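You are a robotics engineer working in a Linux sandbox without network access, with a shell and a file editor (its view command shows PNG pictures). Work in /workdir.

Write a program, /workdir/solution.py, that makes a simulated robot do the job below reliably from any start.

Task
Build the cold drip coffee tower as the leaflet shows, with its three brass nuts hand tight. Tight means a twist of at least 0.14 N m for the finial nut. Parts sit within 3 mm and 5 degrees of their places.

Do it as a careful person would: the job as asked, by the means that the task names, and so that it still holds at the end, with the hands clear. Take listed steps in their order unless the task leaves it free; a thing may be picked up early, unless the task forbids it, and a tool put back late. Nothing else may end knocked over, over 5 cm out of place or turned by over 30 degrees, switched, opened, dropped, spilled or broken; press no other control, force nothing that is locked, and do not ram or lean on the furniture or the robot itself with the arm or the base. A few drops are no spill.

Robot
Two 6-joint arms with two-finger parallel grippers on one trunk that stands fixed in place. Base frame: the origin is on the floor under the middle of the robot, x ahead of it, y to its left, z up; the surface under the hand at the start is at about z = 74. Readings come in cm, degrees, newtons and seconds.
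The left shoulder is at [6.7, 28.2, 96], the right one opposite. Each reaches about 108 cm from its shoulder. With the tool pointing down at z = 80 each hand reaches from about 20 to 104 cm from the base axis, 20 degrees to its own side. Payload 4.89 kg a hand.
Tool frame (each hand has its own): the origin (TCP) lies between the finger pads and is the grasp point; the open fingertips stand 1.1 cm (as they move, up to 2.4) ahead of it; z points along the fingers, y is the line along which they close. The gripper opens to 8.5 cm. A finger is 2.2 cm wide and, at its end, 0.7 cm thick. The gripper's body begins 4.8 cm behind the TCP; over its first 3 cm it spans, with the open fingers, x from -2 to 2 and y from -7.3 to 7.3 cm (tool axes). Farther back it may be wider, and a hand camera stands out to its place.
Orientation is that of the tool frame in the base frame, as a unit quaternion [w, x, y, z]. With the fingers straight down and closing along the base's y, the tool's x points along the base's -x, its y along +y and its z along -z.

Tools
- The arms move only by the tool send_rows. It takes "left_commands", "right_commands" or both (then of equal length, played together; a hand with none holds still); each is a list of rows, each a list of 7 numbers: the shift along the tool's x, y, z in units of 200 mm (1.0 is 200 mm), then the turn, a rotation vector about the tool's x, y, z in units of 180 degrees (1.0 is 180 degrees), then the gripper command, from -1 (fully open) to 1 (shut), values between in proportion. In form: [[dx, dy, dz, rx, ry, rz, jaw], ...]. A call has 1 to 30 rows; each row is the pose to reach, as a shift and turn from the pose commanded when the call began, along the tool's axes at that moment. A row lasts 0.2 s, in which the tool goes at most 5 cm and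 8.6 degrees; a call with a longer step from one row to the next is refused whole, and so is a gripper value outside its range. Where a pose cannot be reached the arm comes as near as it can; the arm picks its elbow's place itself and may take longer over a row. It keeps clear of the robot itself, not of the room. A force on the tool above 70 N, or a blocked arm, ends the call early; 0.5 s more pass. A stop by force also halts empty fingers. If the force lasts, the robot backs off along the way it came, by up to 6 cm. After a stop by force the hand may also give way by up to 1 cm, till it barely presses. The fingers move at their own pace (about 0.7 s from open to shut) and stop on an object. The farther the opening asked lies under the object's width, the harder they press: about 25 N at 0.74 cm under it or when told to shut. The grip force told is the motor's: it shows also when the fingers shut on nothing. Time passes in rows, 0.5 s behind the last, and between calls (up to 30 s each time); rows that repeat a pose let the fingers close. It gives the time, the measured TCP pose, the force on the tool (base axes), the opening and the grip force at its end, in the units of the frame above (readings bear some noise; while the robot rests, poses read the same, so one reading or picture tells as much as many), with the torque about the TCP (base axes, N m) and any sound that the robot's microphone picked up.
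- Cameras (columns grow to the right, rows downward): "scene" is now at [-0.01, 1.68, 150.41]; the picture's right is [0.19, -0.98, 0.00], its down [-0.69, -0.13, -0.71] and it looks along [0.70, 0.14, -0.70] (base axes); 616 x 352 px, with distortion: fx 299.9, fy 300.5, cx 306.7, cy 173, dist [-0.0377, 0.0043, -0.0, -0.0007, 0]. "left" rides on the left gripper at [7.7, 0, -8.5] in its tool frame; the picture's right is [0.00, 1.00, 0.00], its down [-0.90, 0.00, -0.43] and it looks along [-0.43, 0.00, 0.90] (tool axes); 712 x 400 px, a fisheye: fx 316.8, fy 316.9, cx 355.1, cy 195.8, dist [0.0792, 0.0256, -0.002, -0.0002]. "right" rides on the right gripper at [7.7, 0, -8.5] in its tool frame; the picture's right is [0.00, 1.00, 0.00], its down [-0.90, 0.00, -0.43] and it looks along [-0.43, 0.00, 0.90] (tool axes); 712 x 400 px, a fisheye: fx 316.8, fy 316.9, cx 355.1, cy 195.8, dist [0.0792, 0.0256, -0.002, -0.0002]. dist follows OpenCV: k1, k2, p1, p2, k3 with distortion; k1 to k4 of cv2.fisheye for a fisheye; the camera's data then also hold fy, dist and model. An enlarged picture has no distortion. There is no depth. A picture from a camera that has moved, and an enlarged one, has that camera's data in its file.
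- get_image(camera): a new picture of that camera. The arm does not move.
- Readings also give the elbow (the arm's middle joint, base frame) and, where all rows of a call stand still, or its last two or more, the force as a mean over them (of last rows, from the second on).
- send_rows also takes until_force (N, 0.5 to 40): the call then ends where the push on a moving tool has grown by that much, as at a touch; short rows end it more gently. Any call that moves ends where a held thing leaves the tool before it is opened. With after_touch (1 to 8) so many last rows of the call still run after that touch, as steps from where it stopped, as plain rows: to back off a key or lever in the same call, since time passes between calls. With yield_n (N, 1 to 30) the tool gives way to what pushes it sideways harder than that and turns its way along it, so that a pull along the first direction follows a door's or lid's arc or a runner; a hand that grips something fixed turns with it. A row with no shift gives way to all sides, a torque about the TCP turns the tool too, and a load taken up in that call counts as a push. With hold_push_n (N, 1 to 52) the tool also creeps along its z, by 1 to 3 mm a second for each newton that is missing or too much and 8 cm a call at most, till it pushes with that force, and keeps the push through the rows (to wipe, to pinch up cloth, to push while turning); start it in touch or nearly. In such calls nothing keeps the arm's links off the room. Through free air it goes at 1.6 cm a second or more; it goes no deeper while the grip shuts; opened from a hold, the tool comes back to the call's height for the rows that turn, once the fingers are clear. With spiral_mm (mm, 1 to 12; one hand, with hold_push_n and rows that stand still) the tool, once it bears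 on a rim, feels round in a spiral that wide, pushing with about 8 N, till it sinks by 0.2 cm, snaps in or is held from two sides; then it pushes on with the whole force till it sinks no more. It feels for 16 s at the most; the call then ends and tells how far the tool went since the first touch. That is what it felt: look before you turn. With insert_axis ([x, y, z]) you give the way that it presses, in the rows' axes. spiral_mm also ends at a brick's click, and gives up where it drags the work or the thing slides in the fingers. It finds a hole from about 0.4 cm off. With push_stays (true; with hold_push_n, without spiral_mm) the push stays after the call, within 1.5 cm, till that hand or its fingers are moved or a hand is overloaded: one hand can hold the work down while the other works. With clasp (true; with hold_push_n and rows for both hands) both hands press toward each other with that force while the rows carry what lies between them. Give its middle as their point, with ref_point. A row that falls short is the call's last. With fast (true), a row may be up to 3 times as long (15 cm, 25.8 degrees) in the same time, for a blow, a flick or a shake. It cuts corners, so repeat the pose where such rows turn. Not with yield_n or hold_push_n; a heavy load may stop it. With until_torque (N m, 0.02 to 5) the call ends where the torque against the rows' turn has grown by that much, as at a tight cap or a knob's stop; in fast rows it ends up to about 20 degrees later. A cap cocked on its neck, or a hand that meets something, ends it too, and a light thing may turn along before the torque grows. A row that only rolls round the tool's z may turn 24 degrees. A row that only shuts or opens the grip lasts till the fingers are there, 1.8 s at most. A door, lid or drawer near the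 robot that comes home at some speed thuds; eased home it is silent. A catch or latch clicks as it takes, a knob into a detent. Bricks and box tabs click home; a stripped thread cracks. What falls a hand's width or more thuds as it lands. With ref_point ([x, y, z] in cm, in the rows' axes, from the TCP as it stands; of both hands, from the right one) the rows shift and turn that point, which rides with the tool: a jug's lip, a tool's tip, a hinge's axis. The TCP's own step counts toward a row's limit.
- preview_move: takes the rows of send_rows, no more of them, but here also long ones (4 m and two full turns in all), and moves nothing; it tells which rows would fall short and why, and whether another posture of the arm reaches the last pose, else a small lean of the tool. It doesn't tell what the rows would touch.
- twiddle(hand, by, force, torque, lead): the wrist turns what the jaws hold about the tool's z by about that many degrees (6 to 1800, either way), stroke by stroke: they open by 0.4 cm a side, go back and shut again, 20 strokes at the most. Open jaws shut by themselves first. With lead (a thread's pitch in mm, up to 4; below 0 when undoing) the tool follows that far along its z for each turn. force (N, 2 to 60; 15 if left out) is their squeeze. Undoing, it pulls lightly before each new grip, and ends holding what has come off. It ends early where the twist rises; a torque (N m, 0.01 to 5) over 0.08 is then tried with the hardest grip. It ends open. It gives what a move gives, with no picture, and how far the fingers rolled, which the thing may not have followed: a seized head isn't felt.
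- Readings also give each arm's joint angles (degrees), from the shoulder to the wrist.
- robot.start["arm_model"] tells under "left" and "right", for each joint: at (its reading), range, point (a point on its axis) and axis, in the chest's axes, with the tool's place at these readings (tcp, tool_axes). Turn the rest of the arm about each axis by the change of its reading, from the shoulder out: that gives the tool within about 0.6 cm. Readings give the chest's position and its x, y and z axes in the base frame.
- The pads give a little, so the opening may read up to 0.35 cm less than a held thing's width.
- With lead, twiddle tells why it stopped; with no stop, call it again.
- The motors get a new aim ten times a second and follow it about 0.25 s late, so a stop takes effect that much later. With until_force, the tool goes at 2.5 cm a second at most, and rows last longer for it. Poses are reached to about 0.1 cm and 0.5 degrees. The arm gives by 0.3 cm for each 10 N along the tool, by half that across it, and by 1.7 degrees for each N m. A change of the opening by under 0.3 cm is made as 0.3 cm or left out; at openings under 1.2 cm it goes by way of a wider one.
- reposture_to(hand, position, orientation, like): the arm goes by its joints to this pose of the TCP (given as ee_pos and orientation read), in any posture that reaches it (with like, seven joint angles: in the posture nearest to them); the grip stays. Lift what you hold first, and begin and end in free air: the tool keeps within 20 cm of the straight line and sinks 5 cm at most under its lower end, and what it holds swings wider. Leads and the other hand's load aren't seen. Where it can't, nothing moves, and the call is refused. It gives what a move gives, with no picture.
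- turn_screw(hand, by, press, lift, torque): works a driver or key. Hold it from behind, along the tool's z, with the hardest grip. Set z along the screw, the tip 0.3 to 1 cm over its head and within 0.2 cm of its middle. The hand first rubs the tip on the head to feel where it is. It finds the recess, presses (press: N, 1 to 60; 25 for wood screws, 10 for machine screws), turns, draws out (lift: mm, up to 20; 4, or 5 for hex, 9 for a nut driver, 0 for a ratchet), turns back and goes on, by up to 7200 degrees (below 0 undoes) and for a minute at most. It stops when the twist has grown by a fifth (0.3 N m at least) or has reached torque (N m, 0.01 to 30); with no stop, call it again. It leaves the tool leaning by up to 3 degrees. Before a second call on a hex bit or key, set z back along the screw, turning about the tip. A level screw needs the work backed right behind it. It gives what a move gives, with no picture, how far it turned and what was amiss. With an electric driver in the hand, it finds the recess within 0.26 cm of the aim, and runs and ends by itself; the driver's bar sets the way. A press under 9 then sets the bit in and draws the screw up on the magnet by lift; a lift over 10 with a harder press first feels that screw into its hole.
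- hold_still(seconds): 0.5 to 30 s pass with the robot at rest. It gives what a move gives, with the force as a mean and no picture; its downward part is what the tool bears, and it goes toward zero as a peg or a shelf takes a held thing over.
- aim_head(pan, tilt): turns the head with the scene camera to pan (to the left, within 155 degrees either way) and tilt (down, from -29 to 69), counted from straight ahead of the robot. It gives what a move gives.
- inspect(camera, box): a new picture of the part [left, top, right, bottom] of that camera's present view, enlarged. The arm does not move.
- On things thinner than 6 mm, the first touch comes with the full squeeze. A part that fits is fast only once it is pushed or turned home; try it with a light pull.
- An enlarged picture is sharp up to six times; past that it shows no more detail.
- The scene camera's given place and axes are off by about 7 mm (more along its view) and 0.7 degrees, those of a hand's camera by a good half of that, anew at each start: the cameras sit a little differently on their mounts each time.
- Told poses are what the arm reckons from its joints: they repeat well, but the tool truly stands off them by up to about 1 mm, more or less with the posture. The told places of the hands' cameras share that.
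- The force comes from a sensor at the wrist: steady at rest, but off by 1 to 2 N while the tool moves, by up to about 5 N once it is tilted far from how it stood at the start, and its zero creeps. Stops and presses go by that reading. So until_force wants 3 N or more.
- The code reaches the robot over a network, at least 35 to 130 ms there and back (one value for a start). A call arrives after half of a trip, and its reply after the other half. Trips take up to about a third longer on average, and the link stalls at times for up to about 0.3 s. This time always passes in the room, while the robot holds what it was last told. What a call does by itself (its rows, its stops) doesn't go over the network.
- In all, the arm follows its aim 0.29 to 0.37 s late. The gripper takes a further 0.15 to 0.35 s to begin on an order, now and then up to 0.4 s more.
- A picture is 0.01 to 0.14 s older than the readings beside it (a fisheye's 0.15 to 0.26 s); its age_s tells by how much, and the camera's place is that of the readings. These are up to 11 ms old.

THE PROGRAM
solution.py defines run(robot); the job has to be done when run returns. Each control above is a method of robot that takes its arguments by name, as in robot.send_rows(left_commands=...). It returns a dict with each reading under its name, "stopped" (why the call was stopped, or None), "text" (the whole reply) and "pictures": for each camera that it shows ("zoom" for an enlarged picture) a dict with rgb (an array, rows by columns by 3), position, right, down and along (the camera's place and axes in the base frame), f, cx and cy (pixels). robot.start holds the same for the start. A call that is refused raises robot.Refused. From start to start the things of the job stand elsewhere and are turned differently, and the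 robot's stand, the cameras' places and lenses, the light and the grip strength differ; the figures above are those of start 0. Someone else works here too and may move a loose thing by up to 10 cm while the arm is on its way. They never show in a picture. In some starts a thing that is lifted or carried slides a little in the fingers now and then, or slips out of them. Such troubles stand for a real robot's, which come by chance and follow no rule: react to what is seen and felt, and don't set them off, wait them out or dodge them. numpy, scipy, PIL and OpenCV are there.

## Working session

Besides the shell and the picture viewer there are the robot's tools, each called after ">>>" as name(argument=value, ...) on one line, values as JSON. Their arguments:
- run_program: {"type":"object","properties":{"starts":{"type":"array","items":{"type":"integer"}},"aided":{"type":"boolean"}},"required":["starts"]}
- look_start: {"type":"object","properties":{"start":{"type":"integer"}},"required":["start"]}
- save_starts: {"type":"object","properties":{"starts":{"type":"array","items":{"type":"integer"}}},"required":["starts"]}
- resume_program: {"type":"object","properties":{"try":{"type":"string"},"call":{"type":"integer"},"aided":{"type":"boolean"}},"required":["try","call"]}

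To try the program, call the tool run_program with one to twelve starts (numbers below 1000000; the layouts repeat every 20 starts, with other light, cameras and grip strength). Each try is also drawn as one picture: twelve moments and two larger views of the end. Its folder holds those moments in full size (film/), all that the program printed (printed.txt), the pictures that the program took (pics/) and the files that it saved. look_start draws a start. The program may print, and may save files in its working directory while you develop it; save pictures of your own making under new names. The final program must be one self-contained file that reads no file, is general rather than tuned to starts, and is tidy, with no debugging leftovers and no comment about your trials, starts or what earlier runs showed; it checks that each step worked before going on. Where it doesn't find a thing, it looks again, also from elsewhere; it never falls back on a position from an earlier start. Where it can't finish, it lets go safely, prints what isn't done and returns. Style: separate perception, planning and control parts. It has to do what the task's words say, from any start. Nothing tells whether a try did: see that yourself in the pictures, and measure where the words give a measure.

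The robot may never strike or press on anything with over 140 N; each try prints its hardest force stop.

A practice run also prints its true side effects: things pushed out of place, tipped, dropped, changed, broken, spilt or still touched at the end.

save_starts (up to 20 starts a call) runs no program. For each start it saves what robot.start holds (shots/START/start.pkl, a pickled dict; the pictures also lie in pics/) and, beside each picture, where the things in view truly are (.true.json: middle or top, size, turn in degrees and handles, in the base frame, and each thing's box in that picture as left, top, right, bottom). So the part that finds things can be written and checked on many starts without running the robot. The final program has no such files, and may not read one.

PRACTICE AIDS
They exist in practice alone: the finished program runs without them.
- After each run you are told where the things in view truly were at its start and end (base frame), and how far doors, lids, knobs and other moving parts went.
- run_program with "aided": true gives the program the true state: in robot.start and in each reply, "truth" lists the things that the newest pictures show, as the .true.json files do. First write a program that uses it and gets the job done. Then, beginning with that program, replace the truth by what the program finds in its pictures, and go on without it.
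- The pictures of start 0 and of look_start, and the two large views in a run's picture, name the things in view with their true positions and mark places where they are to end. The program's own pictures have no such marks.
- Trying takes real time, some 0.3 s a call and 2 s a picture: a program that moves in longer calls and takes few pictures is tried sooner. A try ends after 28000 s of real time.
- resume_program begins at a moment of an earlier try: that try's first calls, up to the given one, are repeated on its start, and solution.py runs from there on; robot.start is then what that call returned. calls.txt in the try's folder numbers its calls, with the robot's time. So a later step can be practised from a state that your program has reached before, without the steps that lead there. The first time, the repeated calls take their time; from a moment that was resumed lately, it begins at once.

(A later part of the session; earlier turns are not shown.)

```bash
cd /workdir; cat dev/src/40_arm.py dev/src/45_room.py dev/src/50_grasp.py
```

```text
# ======================================================================================
# Planning
# ======================================================================================

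class Arm:
    """One arm with its elbow up. Its angles are heading, lean, elbow, wrist pitch, swing and roll."""

    UPPER, FORE, OFFSET, WRIST, HAND = 42.5, 39.2, 13.33, 10.0, 24.2
    LOW = np.array([-75, -40, 9, -100, -65, -172])
    HIGH = np.array([75, 105, 150, 60, 65, 172])

    def __init__(self, start, hand):
        self.inward = -1 if hand == "left" else 1
        shoulder = np.array(start["arm_model"][hand]["point"][0]) @ np.array(start["chest axes"])
        self.base = shift(*(shoulder + start["chest position"]))

    def angles(self, tools):
        """The angles for tool poses; NaN where a pose is out of reach."""
        wrist = place_of(tools) - self.HAND * tools[..., :3, 2] - place_of(self.base)
        with np.errstate(invalid="ignore"):
            out = np.sqrt(wrist[..., 0] ** 2 + wrist[..., 1] ** 2 - self.OFFSET ** 2)
            heading = np.arctan2(wrist[..., 1], wrist[..., 0]) - np.arctan2(self.inward * self.OFFSET, out)
            local = turns(2, -np.degrees(heading)) @ tools
            pitch = np.arctan2(-local[..., 0, 2], -local[..., 2, 2])
            swing = np.arcsin(np.clip(local[..., 1, 2], -1, 1))
            roll = np.arctan2(-local[..., 1, 0], local[..., 1, 1])
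            x, z = out - self.WRIST * np.cos(pitch), wrist[..., 2] + self.WRIST * np.sin(pitch)
            elbow = np.arccos((x * x + z * z - self.UPPER ** 2 - self.FORE ** 2) / (2 * self.UPPER * self.FORE))
            lean = np.arctan2(x, z) - np.arctan2(self.FORE * np.sin(elbow), self.UPPER + self.FORE * np.cos(elbow))
        return np.degrees(np.stack([heading, lean, elbow, pitch, swing, roll], -1))

    def allows(self, angles):
        return ((angles >= self.LOW) & (angles <= self.HIGH)).all(-1)

    def joints(self, angles):
        """The places of the elbow and of the wrist's three joints."""
        heading, lean, elbow, pitch = np.moveaxis(np.radians(angles[..., :4]), -1, 0)
        zero = np.zeros_like(heading)
        first = self.UPPER * np.stack([np.sin(lean), zero, np.cos(lean)], -1)
        second = first + self.FORE * np.stack([np.sin(lean + elbow), zero, np.cos(lean + elbow)], -1)
        third = second + [0, self.inward * self.OFFSET, 0]
        fourth = third + self.WRIST * np.stack([np.cos(pitch), zero, -np.sin(pitch)], -1)
        return carry(self.base @ turns(2, angles[..., 0]), np.stack([first, second, third, fourth], -2))

    def tools(self, angles):
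        poses = (turns(2, angles[..., 0]) @ turns(1, angles[..., 3]) @ turns(0, angles[..., 4])
                 @ turns(2, angles[..., 5]) @ pointing_down())
        poses[..., :3, 3] = self.joints(angles)[..., 3, :] + self.HAND * poses[..., :3, 2]
        return poses

    def reaches(self, tools):
        return self.allows(self.angles(tools))

    def link_spheres(self, angles):
        """Spheres (x, y, z, radius) that fill the forearm and the wrist."""
        elbow, first, second, third = np.moveaxis(self.joints(angles), -2, 0)
        points = [elbow + (first - elbow) * share for share in (0.2, 0.4, 0.55, 0.7, 0.85, 1)]
        points = np.stack(points + [(first + second) / 2, second, third], -2)
        radii = np.broadcast_to([4.6, 4.6, 4.6, 4.6, 4.6, 5.8, 4.6, 5.8, 5.8], points.shape[:-1])
        return np.concatenate([points, radii[..., None]], -1)

    def line(self, start, goal):
        """Tool poses along the straight way."""
        count = int(np.linalg.norm(place_of(goal - start)) / 1.5) + 2
        return np.array([between(start, goal, share) for share in np.linspace(0, 1, count)])

    def sweep(self, start, goal):
        """Tool poses along the way on which every joint turns evenly."""
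        first, last = self.angles(start), self.angles(goal)
        return self.tools(np.linspace(first, last, int(np.nan_to_num(np.abs(last - first)).max() / 1.5) + 2))

    def raised(self, tool, z):
        """The tool lifted to a height, and drawn toward the shoulder as far as that takes."""
        inward = np.r_[unit((place_of(self.base) - place_of(tool))[:2]), 0]
        poses = np.array([shift(*(pull * inward + UP * max(0, z - tool[2, 3]))) @ tool for pull in range(30)])
        return poses[np.argmax(self.reaches(poses))]


HOMES = {"left": shift(45, 50, 110) @ pointing_down(), "right": shift(45, -50, 110) @ pointing_down()}


class Room:
    """All that an arm has to keep clear of."""

    def __init__(self, arms):
        self.arms, self.things, self.table, self.back = arms, [], None, None
        self.ys = np.arange(-80.0, 100.0)

    def furnish(self, things, table):
        self.things = things + [column for thing in things if thing.kind == "rack" for column in columns_on(thing)]
        self.table = table
        # Behind the farthest parts stands the leaflet; that side counts as a slope.
        self.back = np.full(len(self.ys), 98.0)
        for thing in things:
            x, y, _ = thing.outline().T
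            aside = np.maximum(np.maximum(y.min() - self.ys, self.ys - y.max()) - 6, 0)
            self.back = np.maximum(self.back, x.max() + 2.5 - aside)

    def of_kind(self, kind, built_in=False):
        return [thing for thing in self.things if thing.kind == kind and thing.built_in == built_in]

    def loose_parts(self):
        return [thing for thing in self.things if not thing.built_in and thing.kind not in ("foot", "rack")]

    def imagined(self, without=(), added=()):
        room = copy.copy(self)
        room.things = [thing for thing in self.things if thing not in without] + list(added)
        return room

    def gaps(self, hand, tools, opening, carried=None, target=None):
        """The free room round each sphere of an arm, its hand and the points that it carries."""
        arm, other = self.arms[hand], HANDS[hand == "left"]
        local = hand_spheres(opening)
        if carried is not None:
            local = np.r_[local, np.c_[carried, np.full(len(carried), 0.1)]]
        links = arm.link_spheres(arm.angles(tools))
        points = np.concatenate([carry(tools, local[:, :3]), links[..., :3]], -2)
        radii = np.r_[local[:, 3], links.reshape(-1, *links.shape[-2:])[0, :, 3]]
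        x, y, z = np.moveaxis(points - UP * TABLE_Z, -1, 0)
        gaps = np.minimum(z, 0.87 * (np.interp(y, self.ys, self.back) + 0.55 * z - x))
        gaps = np.minimum(gaps, np.hypot(self.table.read(self.table.from_clutter, points),
                                         np.maximum(z - REST_HEIGHT, 0)))
        for *centre, radius in self.arms[other].link_spheres(self.arms[other].angles(HOMES[other]))[3:]:
            gaps = np.minimum(gaps, np.linalg.norm(points - centre, axis=-1) - radius - 4)
        for thing in self.things:
            bulk = math.hypot(radius_of(thing.kind), height_of(thing.kind) / 2)
            near = np.linalg.norm(points - thing.middle, axis=-1) < bulk + radii + 4
            if near.any():
                doubt = 0 if thing.built_in or thing is target else 0.3
                gaps[near] = np.minimum(gaps[near], thing.gaps(points[near]) - doubt)
        return gaps - radii

    def effort(self, hand, tools, opening, target=None):
        """A cost for each row of tool poses; infinite if one is out of reach or touches something."""
        angles = self.arms[hand].angles(tools)
        possible = self.arms[hand].allows(angles).all(-1)
        costs = np.full(possible.shape, np.inf)
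        if possible.any():
            gaps = self.gaps(hand, tools[possible], opening, target=target).min(1)
            heading, _, elbow, _, swing, roll = np.moveaxis(np.abs(angles[possible]).max(1), -1, 0)
            strain = (heading / 60) ** 2 + (swing / 45) ** 2 + (roll / 170) ** 2
            strain += np.maximum(35 - angles[possible][..., 2].min(1), 0) / 10
            tight = (np.maximum(1.6 - gaps, 0) ** 2).sum(1) * 0.4
            costs[possible] = np.where(gaps.min(1) > 0.08, strain + tight, np.inf)
        return costs

    def route(self, hand, start, goal, opening, carried=None):
        """Legs of tool poses that lead from start to goal over all that is in the way, or None."""
        arm, best, best_spare = self.arms[hand], None, -np.inf
        hanging = np.r_[hand_spheres(opening)[:, :3], np.zeros((0, 3)) if carried is None else carried]
        depths = [pose[2, 3] - carry(pose, hanging)[:, 2].min() for pose in (start, goal)]
        for height in [0] * (apart(start, goal) < 6) + [11, 18, 25, 32, 39, 46]:
            over = [arm.raised(pose, TABLE_Z + height + depth) for pose, depth in zip((start, goal), depths)]
            legs = [arm.line(start, over[0]), arm.sweep(*over), arm.line(over[1], goal)]
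            tools = np.concatenate(legs)
            if np.isnan(arm.angles(tools)).any():
                continue
            gaps = self.gaps(hand, tools, opening, carried)
            way = np.r_[0, np.cumsum(np.linalg.norm(np.diff(place_of(tools), axis=0), axis=1))][:, None]
            wanted = np.minimum(np.minimum(0.7 * gaps[0] + 0.1 * way, 0.7 * gaps[-1] + 0.1 * (way[-1] - way)), 2.5)
            spare = (gaps - wanted).min()
            if spare > -0.1:
                return legs
            if (gaps > np.minimum(np.minimum(gaps[0], gaps[-1]), 0.1) - 0.05).all() and spare > best_spare:
                best, best_spare = legs, spare
        return best

    def outlooks(self, hand, point, distance, pitches=(-12, 8, 28)):
        """Free tool poses from which a hand's camera sees a point past its open fingers."""
        tools = np.array([shift(*point) @ pointing_down(yaw, pitch) @ turn(y=-12) @ shift(z=-distance) @ turn(y=12)
                          @ shift(*-CAMERA_PLACE) for pitch in pitches for yaw in range(0, 360, 30)])
        tools = tools[carry(tools, hand_spheres(WIDE_OPEN)[:, :3])[..., 2].min(1) > TABLE_Z + 12]
        return [tool for tool in tools if self.is_free(hand, tool)]

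    def is_free(self, hand, tool):
        return self.arms[hand].reaches(tool) and self.gaps(hand, tool[None], WIDE_OPEN).min() > 2.5


def diverse(tools, count):
    """So many of the tool poses, turned as differently as can be."""
    chosen, tools = tools[:1], np.array(tools)
    while len(chosen) < min(count, len(tools)):
        nearness = np.max([np.einsum("nij,ij->n", tools[:, :3, :3], tool[:3, :3]) for tool in chosen], 0)
        chosen.append(tools[nearness.argmin()])
    return chosen


# For each kind: its width between the pads, the height of the fingertips on it, the greatest pitch.
GRIPS = {
    "carafe": (5.2, 5.9, 52), "funnel": (5.4, 0.6, 45), "filter holder": (6.0, 1.65, 52),
    "filter disc": (1.2, 0.65, 45), "barrel": (5.2, 2.8, 52), "spreader": (5.4, 0.7, 45), "nut": (2.2, 0.35, 45),
    "valve": (4.5, 2.0, 52), "water glass": (5.9, 5.5, 52), "lid": (1.6, 1.6, 45),
    "long column": (2.0, 8.0, 30), "studded column": (2.0, 6.2, 30),
}
# For each kind that can fall over: the height on its axis where it is then taken.
LYING_GRIPS = {"carafe": 6.6, "barrel": 3.0, "nut": 1.1, "valve": 2.6, "water glass": 5.5, "long column": 7.5,
               "studded column": 6.0}
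PITCHES = (0, 15, -15, 30, -30, 38, -38, 45, -45, 52, -52)
SPARE_OPENING, RELEASE_OPENING = 1.4, 0.9


@dataclass
class Grasp:
    """The tool's pose in a part's frame, and what goes with it."""
    tool: np.ndarray
    width: float
    pitch: float
    back_off: float


@dataclass
class Move:
    """How a hand takes a thing to a seat. The spin is a turn of the thing that doesn't show."""
    thing: Thing
    hand: str
    grasp: Grasp
    spin: np.ndarray
    seat: np.ndarray
    cost: float


def pinch(frame, width, low, pitch, top):
    """A grasp across the frame's y, with the fingertips at the height low."""
    sine, cosine = abs(math.sin(math.radians(pitch))), math.cos(math.radians(pitch))
    tool = shift(z=low + 0.5 + 0.6 * (sine + cosine)) @ pointing_down(0, pitch) @ shift(z=1.1 - finger_reach(width))
    return Grasp(frame @ tool, width, pitch, max(7.0, top - low + 3))


def lying_pinch(kind, pitch):
    """A grasp on a part that lies on its side: the fingertips go past its axis as far as the table allows."""
    width, sine, cosine = GRIPS[kind][0], abs(math.sin(math.radians(pitch))), math.cos(math.radians(pitch))
    past = min(1.1, (LYING_RADIUS[kind] - 0.15 - 1.1 * cosine) / sine)
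    tool = shift(z=LYING_GRIPS[kind]) @ pointing_down(0, pitch) @ shift(z=past - finger_reach(width))
    return Grasp(tool, width, pitch, 7.0)


def grasps_of(thing):
    kind = thing.kind
    if thing.lying:
        return [lying_pinch(kind, side * pitch) for pitch in (38, 45, 52, 60, 90) for side in (1, -1)]
    if kind == "shelf":
        # One finger goes into the bore and the other outside an edge.
        return [pinch(turn(z=yaw) @ shift(y=(edge + 1.75) / 2) @ turn(z=flip), edge - 1.75, 0.2, pitch, 8)
                for yaw, edge in ((0, 8.05), (90, 7.2), (180, 4.95), (270, 7.2))
                for flip in (0, 180) for pitch in (0, 10, -10, 20, -20)]
    width, low, steepest = GRIPS[kind]
    return [pinch(np.eye(4), width, low, pitch, height_of(kind)) for pitch in PITCHES if abs(pitch) <= steepest]


def spins_of(kind):
    return turns(2, np.arange(0, 360, 360 if kind == "shelf" else 90 if kind in ANGULAR else 10))


def first_lift(kind):
    """How far a thing has to go straight up: columns stand on pegs."""
    return 2.5 if kind in COLUMNS else 1.2


def hover_height(kind, depth=0.0):
    """How high over its seat a part is looked at, with the fingers clear of it afterwards."""
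    low = GRIPS[kind][1] if kind in GRIPS else 0
    return max(depth + 4.0, height_of(kind) - low + 1.5)


def pick_efforts(room, hand, thing, grasp, spins):
    tools = thing.pose @ spins @ grasp.tool
    way_in = tools[:, None] @ shifts(2, -grasp.back_off * np.array([0, 0.12, 0.3, 0.6, 1]))
    lifted = shift(z=first_lift(thing.kind)) @ tools[:, None]
    askew = 20 * np.abs(tools[:, 2, 1])
    return askew + room.effort(hand, np.concatenate([way_in, lifted], 1), grasp.width + SPARE_OPENING, target=thing)


def place_efforts(room, way, seats, hover):
    tools = seats @ way.grasp.tool
    way_in = shifts(2, hover * np.array([0, 0.15, 0.4, 0.7, 1])) @ tools[:, None]
    askew = 20 * np.abs(tools[:, 2, 1])
    return askew + room.imagined([way.thing]).effort(way.hand, way_in, way.grasp.width + RELEASE_OPENING)


def ways_to_pick(room, thing, pitches=(-90, 90)):
    """For each hand and grasp that can take a thing, the best spin. The seat is left open."""
    spins = spins_of(thing.kind)
    for grasp, hand in itertools.product(grasps_of(thing), HANDS):
        if pitches[0] <= grasp.pitch <= pitches[1]:
            costs = pick_efforts(room, hand, thing, grasp, spins) + abs(grasp.pitch) / 10 + (grasp.pitch > 30) * 3
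            if np.isfinite(costs.min()):
                yield Move(thing, hand, grasp, spins[costs.argmin()], None, costs.min())


def can_pick(room, thing, pitches=(-90, 90)):
    return next(ways_to_pick(room, thing, pitches), None) is not None


def cheapest(moves):
    return min((move for move in moves if move and np.isfinite(move.cost)), key=lambda move: move.cost, default=None)


def completed(room, way, seat, hover):
    """A way to pick, with the best spin for setting the thing on a seat."""
    seats = seat @ spins_of(way.thing.kind)
    costs = way.cost + place_efforts(room, way, seats, hover)
    return replace(way, seat=seats[costs.argmin()], cost=costs.min())


def fitting_move(room, thing, seat, hover):
    """A move into the tower: nuts need an upright tool, and the camera has to see the seat."""
    ways = ways_to_pick(room, thing, (0, 0) if thing.kind == "nut" else (-15, 30))
    return cheapest(completed(room, way, seat, hover) for way in ways)


def free_spots(room, thing, radius, keep_off=()):
    """Places with so much bare table round them for a thing, the handiest first."""
    table = room.table
    points = table.points[::6, ::6].reshape(-1, 3)
    gaps = np.minimum(table.read(table.inside, points) - 1, table.read(table.from_clutter, points))
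    for other in room.things:
        if other is not thing:
            gaps = np.minimum(gaps, other.gaps(points, level=True) - (3 if other.kind == "foot" else 0))
    for pose in keep_off:
        gaps = np.minimum(gaps, np.linalg.norm(points - place_of(pose), axis=1) - radius_of("foot"))
    reach = np.array([np.linalg.norm((points - place_of(arm.base))[:, :2], axis=1) for arm in room.arms.values()])
    costs = (np.maximum(radius + 7 - gaps, 0) + 0.04 * np.linalg.norm(points - place_of(thing.pose), axis=1)
             + np.maximum(reach.min(0) - 84, 0) + 0.15 * np.maximum(reach.max(0) - 88, 0))
    order = [k for k in np.argsort(costs) if gaps[k] > radius + 1.5 and points[k, 0] + radius < 97]
    spots = []
    for k in order:
        if len(spots) < 30 and all(np.linalg.norm(points[k] - spot) > 4 for spot in spots):
            spots.append(points[k])
    return [shift(*spot) for spot in spots]


def is_handy(room, thing):
    return can_pick(room, thing, (0, 0))


def setting_down(room, ways, useful, keep_off=(), lying=False):
    """One of some ways to pick a thing, completed by a free spot where useful(room, thing) holds; or None."""
    if not ways:
        return None
    thing = ways[0].thing
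    kind, rest = thing.kind, on_its_side(thing.kind) if lying else np.eye(4)
    for spot in free_spots(room, thing, max(radius_of(kind), lying * height_of(kind) / 2), keep_off):
        for yaw in range(0, 360, 45 if Thing(kind, rest).shows_its_yaw else 360):
            move = cheapest(completed(room, way, spot @ turn(z=yaw) @ rest, hover_height(kind)) for way in ways)
            if move:
                parked = Thing(kind, move.seat)
                if useful(room.imagined([thing], [parked]), parked):
                    return move
    return None


def best_ways(room, thing, pitches=(-90, 90)):
    return sorted(ways_to_pick(room, thing, pitches), key=lambda way: way.cost)[:10]


def parking_move(room, thing, useful=is_handy, keep_off=()):
    """A move to a free spot where useful(room, thing) holds afterwards, or None.

    A fallen part that can't be stood up at once is first laid down where it can.
    """
    move = setting_down(room, best_ways(room, thing, (-60, 60)), useful, keep_off)
    if move is None and thing.lying:
        return setting_down(room, best_ways(room, thing), lambda then, parked: can_pick(then, parked, (-45, -45)),
                            keep_off, lying=True)
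    return move


def shedding_move(room, move):
    """The move under way, changed so that it ends on a free spot of the table."""
    for lying in (False, True)[:1 + (move.thing.kind in LYING_RADIUS)]:
        shed = setting_down(room, [move], can_pick, lying=lying)
        if shed:
            return shed
    raise Mishap(f"there is no free spot for the {move.thing.kind}")


def barring(room, way):
    """The loose parts that keep the arm from picking in this way."""
    others = [part for part in room.loose_parts() if part is not way.thing]
    return [part for part in others if np.isinf(
        pick_efforts(room.imagined(others, [part]), way.hand, way.thing, way.grasp, way.spin[None])[0])]


def freeing_move(room, thing, useful=is_handy, keep_off=()):
    """A move that parks a thing or, where the arm can't get at it, one of the parts in the way."""
    move = parking_move(room, thing, useful, keep_off)
    if move:
        return move
    ways = ways_to_pick(room.imagined([part for part in room.loose_parts() if part is not thing]), thing)
    for way in sorted(ways, key=lambda way: len(barring(room, way)) + 0.1 * way.cost):
        for part in barring(room, way):
            move = parking_move(room, part, lambda then, parked: is_handy(then, parked)
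                                and parked not in barring(then, way), keep_off)
            if move:
                return move
    return None
```

```bash
cd /workdir; cat dev/src/55_tow.py dev/src/58_steps.py dev/src/60_hand.py
```

```text
NUT_HOVER_Z = 107.5
TOW_STEP = 0.5


@dataclass
class Tow:
    """The foot is drawn by one of its pegs; path holds its poses on the way."""
    post: np.ndarray
    path: np.ndarray
    in_the_way: list


def trailing(foot, post, headings, count):
    """The poses of the foot as a peg is drawn straight along each heading: it trails behind the peg."""
    ways = np.c_[np.cos(np.radians(headings)), np.sin(np.radians(headings))]
    pegs, yaws, path = np.tile((foot @ post)[:2, 3], (len(ways), 1)), np.full(len(ways), yaw_of(foot)), []
    lever = place_of(post) - place_of(FOOT_MIDDLE)
    for _ in range(count):
        poses = shifts(0, pegs[:, 0]) @ shifts(1, pegs[:, 1]) @ shift(z=foot[2, 3]) @ turns(2, yaws)
        path.append(poses @ inverse(post))
        arms = poses[:, :2, :3] @ lever
        swing = (arms[:, 0] * ways[:, 1] - arms[:, 1] * ways[:, 0]) / (9.0 ** 2 + lever @ lever)
        pegs, yaws = pegs + TOW_STEP * ways, yaws + np.degrees(swing) * TOW_STEP
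    return np.stack(path, 1)


def site_faults(room, feet):
    """For poses of the foot: the least elbow bend that a nut leaves, and how far off the farther arm is."""
    tools = np.zeros(feet.shape[:-2] + (3, 4, 4)) + pointing_down()
    tools[..., :3, 3] = carry(feet, place_of(np.array(POSTS))) * (1, 1, 0) + UP * NUT_HOVER_Z
    bends = np.max([np.nan_to_num(arm.angles(tools)[..., 2]) for arm in room.arms.values()], 0).min(-1)
    reach = [np.linalg.norm((place_of(feet) - place_of(arm.base))[..., :2], axis=-1) for arm in room.arms.values()]
    return bends, np.max(reach, 0)


def peg_moves(room, foot, post, heading):
    """The hands and grasps that can hold a peg, best first; across the pull the pads hold it best."""
    moves, spins, peg = [], post @ spins_of("foot"), 1.0
    for hand, pitch in itertools.product(HANDS, (0, 15, -15, 30, -30, 45, -45)):
        grasp = pinch(np.eye(4), peg, 2.25, pitch, 8)
        costs = pick_efforts(room, hand, foot, grasp, spins) + abs(pitch) / 10
        costs += 2 * np.abs((foot.pose @ spins)[:, :2, 0] @ heading)
        moves += [Move(foot, hand, grasp, spin, None, cost) for spin, cost in zip(spins, costs) if np.isfinite(cost)]
    return sorted(moves, key=lambda move: move.cost)


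def plan_tow(room, foot):
    """The best straight pull that brings the tower's top within reach, or None if none is needed."""
    bend, reach = site_faults(room, foot.pose)
    if bend > 20 and reach < 88:
        return None
    rim = carry(FOOT_MIDDLE, np.array([(8 * a, 7.3 * b, 0) for a in np.linspace(-1, 1, 7)
                                       for b in np.linspace(-1, 1, 7) if max(abs(a), abs(b)) == 1]))
    best, best_cost = None, np.inf
    for post in POSTS:
        headings = np.arange(100, 261, 5)
        paths = trailing(foot.pose, post, headings, 90)
        points = carry(paths, rim)
        fixed = room.table.read(room.table.from_clutter, points).min(-1)
        small = {}
        for thing in room.things:
            if thing.kind in SMALL_STOCK:
                gaps = Thing("foot", np.eye(4)).gaps(place_of(inverse(paths) @ thing.pose), level=True)
                small[thing] = np.minimum.accumulate(gaps - radius_of(thing.kind), 1) < min(1.5, 0.7 * (gaps[0, 0] - radius_of(thing.kind)))
            elif thing is not foot:
                fixed = np.minimum(fixed, thing.gaps(points, level=True).min(-1))
        lengths = np.arange(paths.shape[1]) * TOW_STEP
        allowed = fixed >= np.minimum(0.7 * fixed[0, 0] + 0.04 * lengths, 2)
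        allowed &= room.table.read(room.table.inside, points).min(-1) > 1.5
        bends, reaches = site_faults(room, paths)
        lever = (foot.pose @ post - foot.pose @ FOOT_MIDDLE)[:2, 3]
        leading = np.c_[np.cos(np.radians(headings)), np.sin(np.radians(headings))] @ unit(lever)
        costs = (0.15 * lengths + 1.5 * sum(small.values()) + 0.5 * np.maximum(32 - bends, 0) + 30 * (bends < 22)
                 + 0.5 * np.maximum(reaches - 82, 0) + 0.6 * np.maximum(5 - fixed, 0) + 2 * (1 - leading[:, None]))
        costs[~np.logical_and.accumulate(allowed, 1) | (lengths < 1)] = np.inf
        row, end = np.unravel_index(costs.argmin(), costs.shape)
        if costs[row, end] < best_cost and peg_moves(room, foot, post, unit(lever)):
            best_cost = costs[row, end]
            best = Tow(post, paths[row, :end + 1], [thing for thing in small if small[thing][row, end]])
    if bend > 20 and (best is None or len(best.path) < 6):
        return None
    if best is None:
        raise Mishap("there is no free way to draw the foot nearer")
    return best


def tow_move(room, foot, tow):
    """How to hold the peg for the next few cm of a tow, and the foot's poses on that leg."""
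    leg = tow.path[:11]
    then = Thing("foot", leg[-1])
    for move in peg_moves(room, foot, tow.post, unit((leg[-1] @ tow.post - leg[0] @ tow.post)[:2, 3])):
        if np.isfinite(pick_efforts(room.imagined([foot], [then]), move.hand, then, move.grasp, move.spin[None])[0]):
            return move, leg
    raise Mishap("no arm can draw the foot nearer")


@dataclass(eq=False)
class Stage:
    """A part, its pose over the foot or the topmost shelf, and how deep it engages what bears it."""
    kind: str
    base: str
    offset: np.ndarray
    depth: float

    @property
    def hover(self):
        return hover_height(self.kind, self.depth)


LEAFLET = [
    Stage("carafe", "foot", shift(z=2), 0.5),
    Stage("funnel", "foot", shift(z=9.08), 0.9),
    *[Stage("long column", "foot", post @ shift(z=2), 1.5) for post in POSTS],
    Stage("shelf", "foot", shift(z=13.8), 2.7),
    Stage("filter holder", "shelf", shift(z=-0.3), 1.5),
    Stage("filter disc", "shelf", shift(z=1.6), 1.2),
    Stage("barrel", "shelf", shift(z=2.0), 0.8),
    Stage("spreader", "shelf", shift(z=7.08), 0.7),
    *[Stage("studded column", "shelf", post @ shift(z=1.2), 1.5) for post in POSTS],
    Stage("shelf", "shelf", shift(z=11.2), 2.4),
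    *[Stage("nut", "shelf", post @ shift(z=1.2), 1.2) for post in POSTS],
    Stage("valve", "shelf", shift(z=-0.2), 1.4),
    Stage("water glass", "shelf", shift(z=1.6), 1.6),
    Stage("lid", "shelf", shift(z=9.8), 0.8),
]


def base_of(room, stage):
    """The foot or shelf that a stage is measured from."""
    return max((thing for thing in room.things if thing.kind == stage.base and thing.built_in),
               key=lambda thing: thing.pose[2, 3])


def seat_of(room, stage):
    return level(base_of(room, stage).pose) @ stage.offset


def with_stages(room, stages):
    """The room as it will be once these stages stand."""
    for stage in stages:
        room = room.imagined(added=[Thing(stage.kind, seat_of(room, stage), built_in=True)])
    return room


def rescuing_move(room, stages):
    """A move that fetches a part which the next stage would put out of the arms' reach, or None."""
    bare = room.imagined(room.loose_parts())
    for part in room.loose_parts():
        if part.kind != stages[0].kind and not can_pick(with_stages(bare, stages[:1]).imagined(added=[part]), part):
            move = freeing_move(room, part, lambda then, parked: can_pick(
                with_stages(then, stages[:[stage.kind for stage in stages].index(parked.kind)]), parked, (0, 15)))
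            if move:
                return move
    return None


def next_move(room, stages):
    """The next move for the stages that are left, and the stage that it fits (None if it only parks)."""
    righting = (freeing_move(room, part) for part in room.loose_parts() if part.lying)
    move = next(filter(None, righting), None) or rescuing_move(room, stages)
    if move:
        return move, None
    now = list(itertools.takewhile(lambda stage: stage.kind == stages[0].kind, stages))
    parts = room.of_kind(stages[0].kind)
    fits = [(fitting_move(room, part, seat_of(room, stage), stage.hover), stage) for stage in now for part in parts]
    if any(move for move, _ in fits):
        return min((fit for fit in fits if fit[0]), key=lambda fit: fit[0].cost)
    seat, hover = seat_of(room, now[0]), now[0].hover
    for plan, part in itertools.product((parking_move, freeing_move), parts):
        move = plan(room, part, lambda then, parked: fitting_move(then, parked, seat, hover))
        if move:
            return move, None
    raise Mishap(f"no arm finds a way to fit the {stages[0].kind}")


# ======================================================================================
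# Control
# ======================================================================================

ROW_UNITS = np.repeat([20.0, 180.0], 3)
ROWS_A_CALL = 25


def paced(tools, stride):
    """Poses for rows along a way: they start and end softly and shift by the stride at most."""
    steps = np.array([step_values(inverse(a) @ b) for a, b in zip(tools, tools[1:])])
    lengths = np.maximum(np.linalg.norm(steps[:, :3], axis=1) / stride, np.linalg.norm(steps[:, 3:], axis=1) / 7)
    marks = np.r_[0, np.cumsum(lengths + 1e-6)]
    if marks[-1] < 0.01:
        return [tools[-1]]
    pace = np.arange(1, math.ceil(marks[-1]) + 4)
    pace = np.minimum(np.minimum(pace, pace[::-1]), 4)
    places = np.interp(np.cumsum(pace) / pace.sum() * marks[-1], marks, np.arange(len(tools)))
    firsts = np.minimum(places.astype(int), len(tools) - 2)
    return [between(tools[first], tools[first + 1], place - first) for first, place in zip(firsts, places)]


class Hand:
    """One arm's moves, its gripper and its camera.

    aim is the commanded pose. While the hand holds a thing, move is the move under way
    and hold is the thing's pose in the tool's frame.
    """

    def __init__(self, robot, name):
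        self.robot, self.name, self.reply = robot, name, robot.start
        self.aim, self.opening, self.move, self.hold = self.tool, WIDE_OPEN, None, None
        self.lens, self.mount = robot.start["pictures"][name], np.eye(4)
        self.camera = inverse(self.tool) @ camera_pose(self.lens)

    def reading(self, what):
        return np.array(self.reply[f"{self.name}_{what}"], float)

    @property
    def tool(self):
        pose = shift(*self.reading("ee_pos"))
        pose[:3, :3] = Rotation.from_quat(np.roll(self.reading("orientation"), -1)).as_matrix()
        return pose

    @property
    def width(self):
        return float(self.reading("width"))

    def send(self, tools, **options):
        """Plays a row for each tool pose; returns why that was stopped, or None."""
        jaw = float(np.clip(1 - 2 * self.opening / WIDE_OPEN, -1, 1))
        for first in range(0, len(tools), ROWS_A_CALL):
            some = tools[first:first + ROWS_A_CALL]
            rows = [[*map(float, step_values(inverse(self.aim) @ tool) / ROW_UNITS), jaw] for tool in some]
            self.reply, self.aim = self.robot.send_rows(**{f"{self.name}_commands": rows}, **options), some[-1]
            if self.reply["stopped"]:
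                break
        astray = np.abs(step_values(inverse(self.aim) @ self.tool))
        if self.reply["stopped"] or astray[:3].max() > 0.3 or astray[3:].max() > 1.2:
            self.aim = self.tool
        if self.move:
            self.check_hold()
        return self.reply["stopped"]

    def check_hold(self):
        """Lets the held thing's pose ride along, and raises a setback if it has slipped out."""
        thing = self.move.thing
        thing.pose = self.tool @ self.hold
        if abs(self.width - self.move.grasp.width) > 0.6:
            self.move = None
            raise Setback(f"the {thing.kind} slipped out of the fingers", thing)

    def follow(self, legs, stride):
        """Goes through free air along legs of tool poses, and comes to rest."""
        tools = [tool for leg in legs for tool in paced(leg, stride)]
        stop = self.send(tools + tools[-1:] * 2)
        if stop and self.move:
            self.rest()
        if stop:
            raise Setback(stop)

    def glide(self, goal, stride=1.5):
        self.follow([[self.aim, goal]], stride)

    def rest(self):
        self.send([self.aim] * 3)

    def feel(self, goal, force, stride):
        """Goes straight toward a goal, but no farther than to a touch; returns why it stopped."""
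        count = math.ceil(max(np.linalg.norm(place_of(goal - self.aim)) / stride, 1))
        return self.send([between(self.aim, goal, share) for share in np.linspace(0, 1, count + 1)[1:]] + [goal],
                         until_force=force)

    def feel_round(self, force):
        """Presses straight down, and feels round for the hole if it bears on a rim."""
        down = [float(part) for part in -self.aim[2, :3]]
        self.send([self.aim] * 5, hold_push_n=force, spiral_mm=4, insert_axis=down)
        self.aim = self.tool

    def screw(self, degrees, torque):
        """Turns a nut clockwise in strokes, up to a torque; returns why it stopped. The fingers end open."""
        self.reply = self.robot.twiddle(hand=self.name, by=degrees, lead=1.0, torque=torque)
        self.aim, self.opening = self.tool, self.width
        return self.reply["stopped"]

    def grip(self, opening):
        self.opening = min(opening, WIDE_OPEN)
        self.send([self.aim])

    def zoom(self, box):
        picture = self.robot.inspect(camera=self.name, box=[int(side) for side in box])["pictures"]["zoom"]
        return View(picture, self.tool, self.width, self.mount)

    def look(self, points):
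        """An enlarged picture that takes in these points."""
        lens = self.lens
        x, y, z = carry(inverse(self.tool @ self.mount @ self.camera), points).T
        angle = np.arctan2(np.hypot(x, y), z)
        bent = angle * np.polyval([*lens["dist"][::-1], 1], angle ** 2)
        pixels = lens["f"] * bent[:, None] * unit(np.c_[x, y]) + (lens["cx"], lens["cy"])
        size = np.array(lens["rgb"].shape[1::-1])
        low, high = np.clip(pixels.min(0) - 8, 0, size - 20), np.clip(pixels.max(0) + 8, 20, size)
        return self.zoom([*low, *high])


class Hands:
    """Both hands, and their ways through the room. One works while the other waits at home."""

    def __init__(self, robot, room):
        self.named, self.room = {name: Hand(robot, name) for name in HANDS}, room

    def __iter__(self):
        return iter(self.named.values())

    def travel(self, hand, goal):
        """Takes a hand, and the thing that it holds, to a pose."""
        if not self.room.things:
            legs = [self.room.arms[hand.name].sweep(hand.aim, goal)]
        elif hand.move:
            held = hand.move.thing
            legs = self.room.imagined([held]).route(hand.name, hand.aim, goal, hand.width,
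                                                    carry(inverse(hand.tool), held.outline(80)))
        else:
            legs = self.room.route(hand.name, hand.aim, goal, max(hand.opening, hand.width))
        if legs is None:
            raise Setback(f"the {hand.name} arm finds no free way")
        hand.follow(legs, 2.5 if hand.move else 4.0)

    def send_home(self, hand):
        if apart(hand.aim, HOMES[hand.name]) > 1:
            self.travel(hand, HOMES[hand.name])

    def turn_to(self, name):
        """The hand of this name, with the other one out of its way."""
        self.send_home(self.named[HANDS[name == "left"]])
        return self.named[name]

    def reach(self, name, goal):
        hand = self.turn_to(name)
        self.travel(hand, goal)
        return hand
```

```bash
cd /workdir; cat dev/src/65_scout.py dev/src/68_handle.py dev/src/70_job.py
```

```text
# Each station is a hand, the y of its camera and its yaw.
SURVEYS = (
    (("left", 58, -90), ("left", 42, 90), ("left", 22, 90), ("right", 0, -90), ("right", -20, -90), ("right", -38, 90)),
    (("right", -46, -90), ("right", -28, 90), ("right", -8, 90), ("left", 12, -90), ("left", 32, -90), ("left", 52, 90)),
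)
SEEN = 0.22


class Scout:
    """Takes the hands' cameras round, and keeps the model of the room true to what they show."""

    def __init__(self, hands, room):
        self.hands, self.room = hands, room

    def survey(self, stations):
        """Pictures of the whole table, each with the hand that took it."""
        pictures = []
        for name, y, yaw in stations:
            tool = shift(83, y, 116) @ pointing_down(yaw, -12) @ shift(*-CAMERA_PLACE)
            if not self.room.things or self.room.is_free(name, tool):
                hand = self.hands.reach(name, tool)
                hand.grip(WIDE_OPEN)
                pictures.append((hand, hand.zoom([155, 0, 555, 240])))
        return pictures

    def calibrate(self, foot):
        """Finds how each camera sits on its mount, from views of the foot; tells whether that worked."""
        for name in HANDS[::-1]:
            middle, views = place_of(foot.pose) + 2 * UP, []
            near, far = (self.room.outlooks(name, middle, distance, (-12, 8, 28, 45)) for distance in (28, 42))
            for tool in diverse(near, 3) + diverse(far[::-1], 2):
                views.append(self.hands.reach(name, tool).look(foot.outline()))
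            mount, seen = camera_mount(views, foot, (1.5, 1.0, 0.6, 0.4, 0.25, 0.15, 0.1, 0.07))
            if seen.score < 0.45:
                return False
            self.hands.named[name].mount, foot.pose = mount, seen.pose
        return True

    def take_stock(self):
        """Finds every part, looking again from elsewhere while one is missing."""
        pictures, calibrated, missing = [], False, ["foot"]
        for stations in SURVEYS * 2:
            pictures = (pictures if calibrated else []) + self.survey(stations)
            views = [view for _, view in pictures]
            if not calibrated:
                large = large_things(views, slack=0.9)
                self.room.furnish(large, TableMap(views, large))
                calibrated = any(self.calibrate(foot) for foot in self.room.of_kind("foot"))
            if calibrated:
                for hand, view in pictures:
                    view.remount(hand.mount)
                things = large_things(views)
                things += small_things(views, things)
                self.room.furnish(things, TableMap(views, things))
                missing = Counter(LARGE_STOCK + SMALL_STOCK) - Counter(thing.kind for thing in things)
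                if not missing:
                    return
        raise Mishap("can't find the " + " and the ".join(missing))

    def confirm(self, view, thing, within):
        """Whether a picture shows a thing near its pose; if so, notes where exactly it stands."""
        near = [other for other in self.room.things if other is not thing and apart(other.pose, thing.pose) < 12]
        seen = standing(view, thing, within, screens_of(near))
        if seen.score > SEEN:
            thing.pose = seen.pose
        return seen.score > SEEN

    def views_round(self, name, points, distance, count):
        """Pictures of some points by one hand, from one side after another."""
        for tool in diverse(self.room.outlooks(name, points.mean(0), distance, (-12, 8, 28, 45)), count):
            hand = self.hands.reach(name, tool)
            hand.grip(WIDE_OPEN)
            yield hand.look(points)

    def nearer_first(self, thing):
        return sorted(HANDS, key=lambda name: apart(self.room.arms[name].base, thing.pose))

    def confirm_from_elsewhere(self, thing, within):
        return any(self.confirm(view, thing, within) for name in self.nearer_first(thing)
                   for view in self.views_round(name, thing.outline(), 24, 2))

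    def find_again(self, thing):
        """Looks for a thing round the place where it was, and then over the whole table."""
        last, others = thing.middle[:2], [other for other in self.room.things if other is not thing]
        round_it = np.r_[last, TABLE_Z] + ring(12 + max(radius_of(thing.kind), height_of(thing.kind) / 2), 0)
        self.room.things, views, seen = others, [], None
        for name in self.nearer_first(thing):
            views += self.views_round(name, round_it, 38, 3)
            seen = strayed(views, thing.kind, others, (last - 13, last + 13))
            if seen and seen.score > 0.25:
                break
        for stations in SURVEYS:
            if not seen:
                seen = strayed([view for _, view in self.survey(stations)], thing.kind, others, WORK_AREA)
        if not seen:
            raise Mishap(f"the {thing.kind} can't be found")
        thing.pose, self.room.things = seen.pose, others + [thing]


TOUCH, PUSH = 5.0, 14.0
HOME_WITHIN = 0.25
NUT_START, NUT_TORQUE = 0.6, 0.2


class Fitter:
    """Carries out moves, and checks each by touch and by sight."""

    def __init__(self, hands, scout, room):
        self.hands, self.scout, self.room = hands, scout, room

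    def expect(self, hand, thing, within):
        if not self.scout.confirm(hand.look(thing.outline()), thing, within):
            raise Setback(f"the {thing.kind} isn't where it should be", thing)

    def take(self, move):
        """Closes the fingers on a thing."""
        hand, thing, grasp = self.hands.turn_to(move.hand), move.thing, move.grasp
        hand.opening = min(grasp.width + SPARE_OPENING, WIDE_OPEN)
        self.hands.travel(hand, thing.pose @ move.spin @ grasp.tool @ shift(z=-grasp.back_off))
        self.expect(hand, thing, 1.0)
        goal = thing.pose @ move.spin @ grasp.tool
        hand.glide(goal @ shift(z=-grasp.back_off))
        hand.feel(goal, TOUCH, 0.4)
        there = np.linalg.norm(place_of(goal - hand.tool)) < 0.4
        if there:
            hand.grip(grasp.width - 1.0)
        if not there or abs(hand.width - grasp.width) > 0.4:
            self.withdraw(hand, grasp)
            raise Setback(f"the fingers didn't get hold of the {thing.kind}", thing)
        return hand

    def withdraw(self, hand, grasp):
        hand.grip(grasp.width + SPARE_OPENING)
        hand.glide(hand.aim @ shift(z=-grasp.back_off))

    def lift(self, move):
        hand, thing = self.take(move), move.thing
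        if thing.kind == "shelf" and thing.pose[2, 3] > TABLE_Z + 0.4:
            self.room.table.add_clutter(thing)
        hand.move, hand.hold = move, inverse(move.grasp.tool)
        hand.glide(shift(z=first_lift(thing.kind)) @ hand.aim, 0.5)
        return hand

    def check_grip(self, hand, view):
        """Notes how the held thing really sits in the fingers."""
        seen = in_the_fingers(view, hand.move.thing.kind, inverse(hand.move.grasp.tool))
        if seen.score > SEEN:
            hand.hold = inverse(view.tool) @ seen.pose

    def lower(self, hand, seat, depth, force=TOUCH):
        """Lowers the held thing till it bears; returns how high over its seat that was."""
        goal = seat @ inverse(hand.hold)
        hand.glide(shift(z=depth + 2.0) @ goal)
        if not hand.feel(shift(z=depth + 0.5) @ goal, force, 0.3):
            goal = shift(*0.7 * (seat - hand.move.thing.pose)[:2, 3]) @ goal
            hand.glide(shift(z=depth + 0.4) @ goal)
            hand.feel(shift(z=-1.2) @ goal, force, 0.12)
        return (hand.move.thing.pose - seat)[2, 3]

    def let_go(self, hand, grasp, hover):
        hand.move = None
        hand.grip(grasp.width + RELEASE_OPENING)
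        hand.glide(shift(z=hover) @ hand.aim, 1.0)

    def set_down(self, hand, move):
        """Stands the held thing on the table."""
        thing, hover = move.thing, hover_height(move.thing.kind)
        self.hands.travel(hand, shift(z=hover) @ move.seat @ move.grasp.tool)
        self.check_grip(hand, hand.look(thing.outline()))
        if self.lower(hand, move.seat, 0) > 1.0:
            self.room.table.add_clutter(Thing(thing.kind, move.seat))
            hand.glide(shift(z=hover) @ hand.aim)
            raise Setback(f"something lies where the {thing.kind} was to stand")
        thing.pose = move.seat
        self.let_go(hand, move.grasp, hover)
        self.expect(hand, thing, 1.0)

    def park(self, move):
        self.set_down(self.lift(move), move)

    def draw(self, move, leg):
        """Draws the foot along by a peg."""
        hand = self.take(move)
        hand.send([pose @ move.spin @ move.grasp.tool for pose in leg])
        move.thing.pose = leg[-1]
        self.withdraw(hand, move.grasp)
        self.expect(hand, move.thing, 1.5)

    def sight_base(self, view, base):
        if not any(self.scout.confirm(view, base, within) for within in (0.3, 1.2)):
            raise Setback(f"the {base.kind} isn't where it should be", base)

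    def insert(self, hand, move, stage):
        """Brings the held part onto its seat, looking anew before each try; returns the seat."""
        thing, base = move.thing, base_of(self.room, stage)
        spin = inverse(seat_of(self.room, stage)) @ move.seat
        raised = NUT_START if thing.kind == "nut" else 0
        for attempt in range(3):
            self.hands.travel(hand, shift(z=stage.hover) @ move.seat @ move.grasp.tool)
            view = hand.look(thing.outline() if thing.kind == "shelf" else np.r_[thing.outline(), base.outline()])
            self.check_grip(hand, view)
            if thing.kind != "shelf":
                self.sight_base(view, base)
            seat = seat_of(self.room, stage) @ spin
            proud = self.lower(hand, seat, stage.depth) - raised
            if HOME_WITHIN < proud < stage.depth - 0.4 - raised:
                hand.feel(shift(z=-proud - 0.8) @ hand.aim, PUSH, 0.12)
            elif HOME_WITHIN < proud and attempt:
                hand.feel_round(PUSH)
            if (thing.pose - seat)[2, 3] - raised < HOME_WITHIN:
                return seat
            hand.glide(shift(z=stage.hover - proud) @ hand.aim, 0.5)
        raise Setback(f"the {thing.kind} doesn't go home")

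    def tighten(self, hand, nut, grasp):
        """Screws the held nut down; tells whether it came tight after its full run of thread."""
        hand.move, arm = None, self.room.arms[hand.name]
        deep = nut.pose @ shift(z=0.15) @ grasp.tool
        for run_of_thread in range(10):
            stop = hand.screw(450, NUT_TORQUE)
            hand.follow([arm.sweep(hand.aim, deep)], 0.5)
            if stop:
                break
        tight = bool(stop) and "torque" in stop and run_of_thread >= 3
        if tight:
            # The columns have turned along within their play; they are eased back square.
            hand.grip(grasp.width - 1.0)
            hand.send([hand.aim @ turn(z=-angle) for angle in np.linspace(1.5, 9, 6)], until_torque=0.06)
        return tight

    def fit(self, move, stage):
        """Builds a part into the tower."""
        thing, base = move.thing, base_of(self.room, stage)
        if thing.kind == "shelf":
            # A held shelf hides what it is set on, so that is measured first.
            hand = self.hands.reach(move.hand, shift(z=stage.hover) @ move.seat @ move.grasp.tool)
            self.sight_base(hand.look(base.outline()), base)
        hand = self.lift(move)
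        thing.pose = self.insert(hand, move, stage)
        tight = thing.kind != "nut" or self.tighten(hand, thing, move.grasp)
        thing.built_in = tight
        self.let_go(hand, move.grasp, stage.hover)
        if not (self.scout.confirm(hand.look(thing.outline()), thing, 0.3)
                or self.scout.confirm_from_elsewhere(thing, 0.3)):
            thing.built_in = False
            raise Setback(f"the {thing.kind} didn't stay on its seat", thing)
        if not tight:
            raise Mishap("a nut doesn't come tight")


# ======================================================================================
# The job
# ======================================================================================

MOST_SETBACKS = 30


class Job:
    """Works through the leaflet, and plans anew after each setback."""

    def __init__(self, robot):
        self.room = Room({name: Arm(robot.start, name) for name in HANDS})
        self.hands = Hands(robot, self.room)
        self.scout = Scout(self.hands, self.room)
        self.fitter = Fitter(self.hands, self.scout, self.room)
        self.stage_of, self.lost = {}, []

    @property
    def stages(self):
        """The stages that are left."""
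        done = [stage for thing, stage in self.stage_of.items() if thing.built_in]
        return [stage for stage in LEAFLET if stage not in done]

    def shed(self):
        """Stands whatever is held on the table."""
        for hand in self.hands:
            if hand.move:
                self.fitter.set_down(hand, shedding_move(self.room, hand.move))

    def seek(self, thing):
        if thing.kind == "foot" and self.stages == LEAFLET:
            thing.built_in = False
        if not thing.built_in:
            self.scout.find_again(thing)
        elif not self.scout.confirm_from_elsewhere(thing, 2.0):
            raise Mishap(f"the tower's {thing.kind} can't be found")

    def site_foot(self, foot):
        """One step toward having the foot where the arms reach the tower's top."""
        tow = plan_tow(self.room, foot)
        if tow is None:
            foot.built_in = True
        elif not tow.in_the_way:
            self.fitter.draw(*tow_move(self.room, foot, tow))
        else:
            moves = (freeing_move(self.room, part, keep_off=tow.path) for part in tow.in_the_way)
            move = next(filter(None, moves), None)
            if move is None:
                raise Mishap("the foot's way can't be cleared")
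            self.fitter.park(move)

    def advance(self):
        self.shed()
        if self.lost:
            self.seek(self.lost[0])
            del self.lost[0]
        elif self.room.of_kind("foot"):
            self.site_foot(*self.room.of_kind("foot"))
        else:
            move, stage = next_move(self.room, self.stages)
            if stage:
                self.stage_of[move.thing] = stage
                self.fitter.fit(move, stage)
            else:
                self.fitter.park(move)

    def build(self):
        self.scout.take_stock()
        setbacks = 0
        while self.stages:
            try:
                self.advance()
            except Setback as setback:
                print("Setback:", setback)
                setbacks += 1
                if setbacks > MOST_SETBACKS:
                    raise Mishap("there were too many setbacks") from setback
                if setback.thing and setback.thing not in self.lost:
                    self.lost.append(setback.thing)

    def leave(self):
        """Lets go of everything and takes the hands clear."""
        self.shed()
        for hand in self.hands:
            self.hands.send_home(hand)


def run(robot):
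    job = Job(robot)
    for part in (job.build, job.leave):
        try:
            part()
        except (Mishap, Setback, robot.Refused) as trouble:
            print("Stopped:", trouble)
    if job.stages:
        print("Not done:", ", ".join(stage.kind for stage in job.stages))
    else:
        print("The tower stands, with its three nuts tight.")
```

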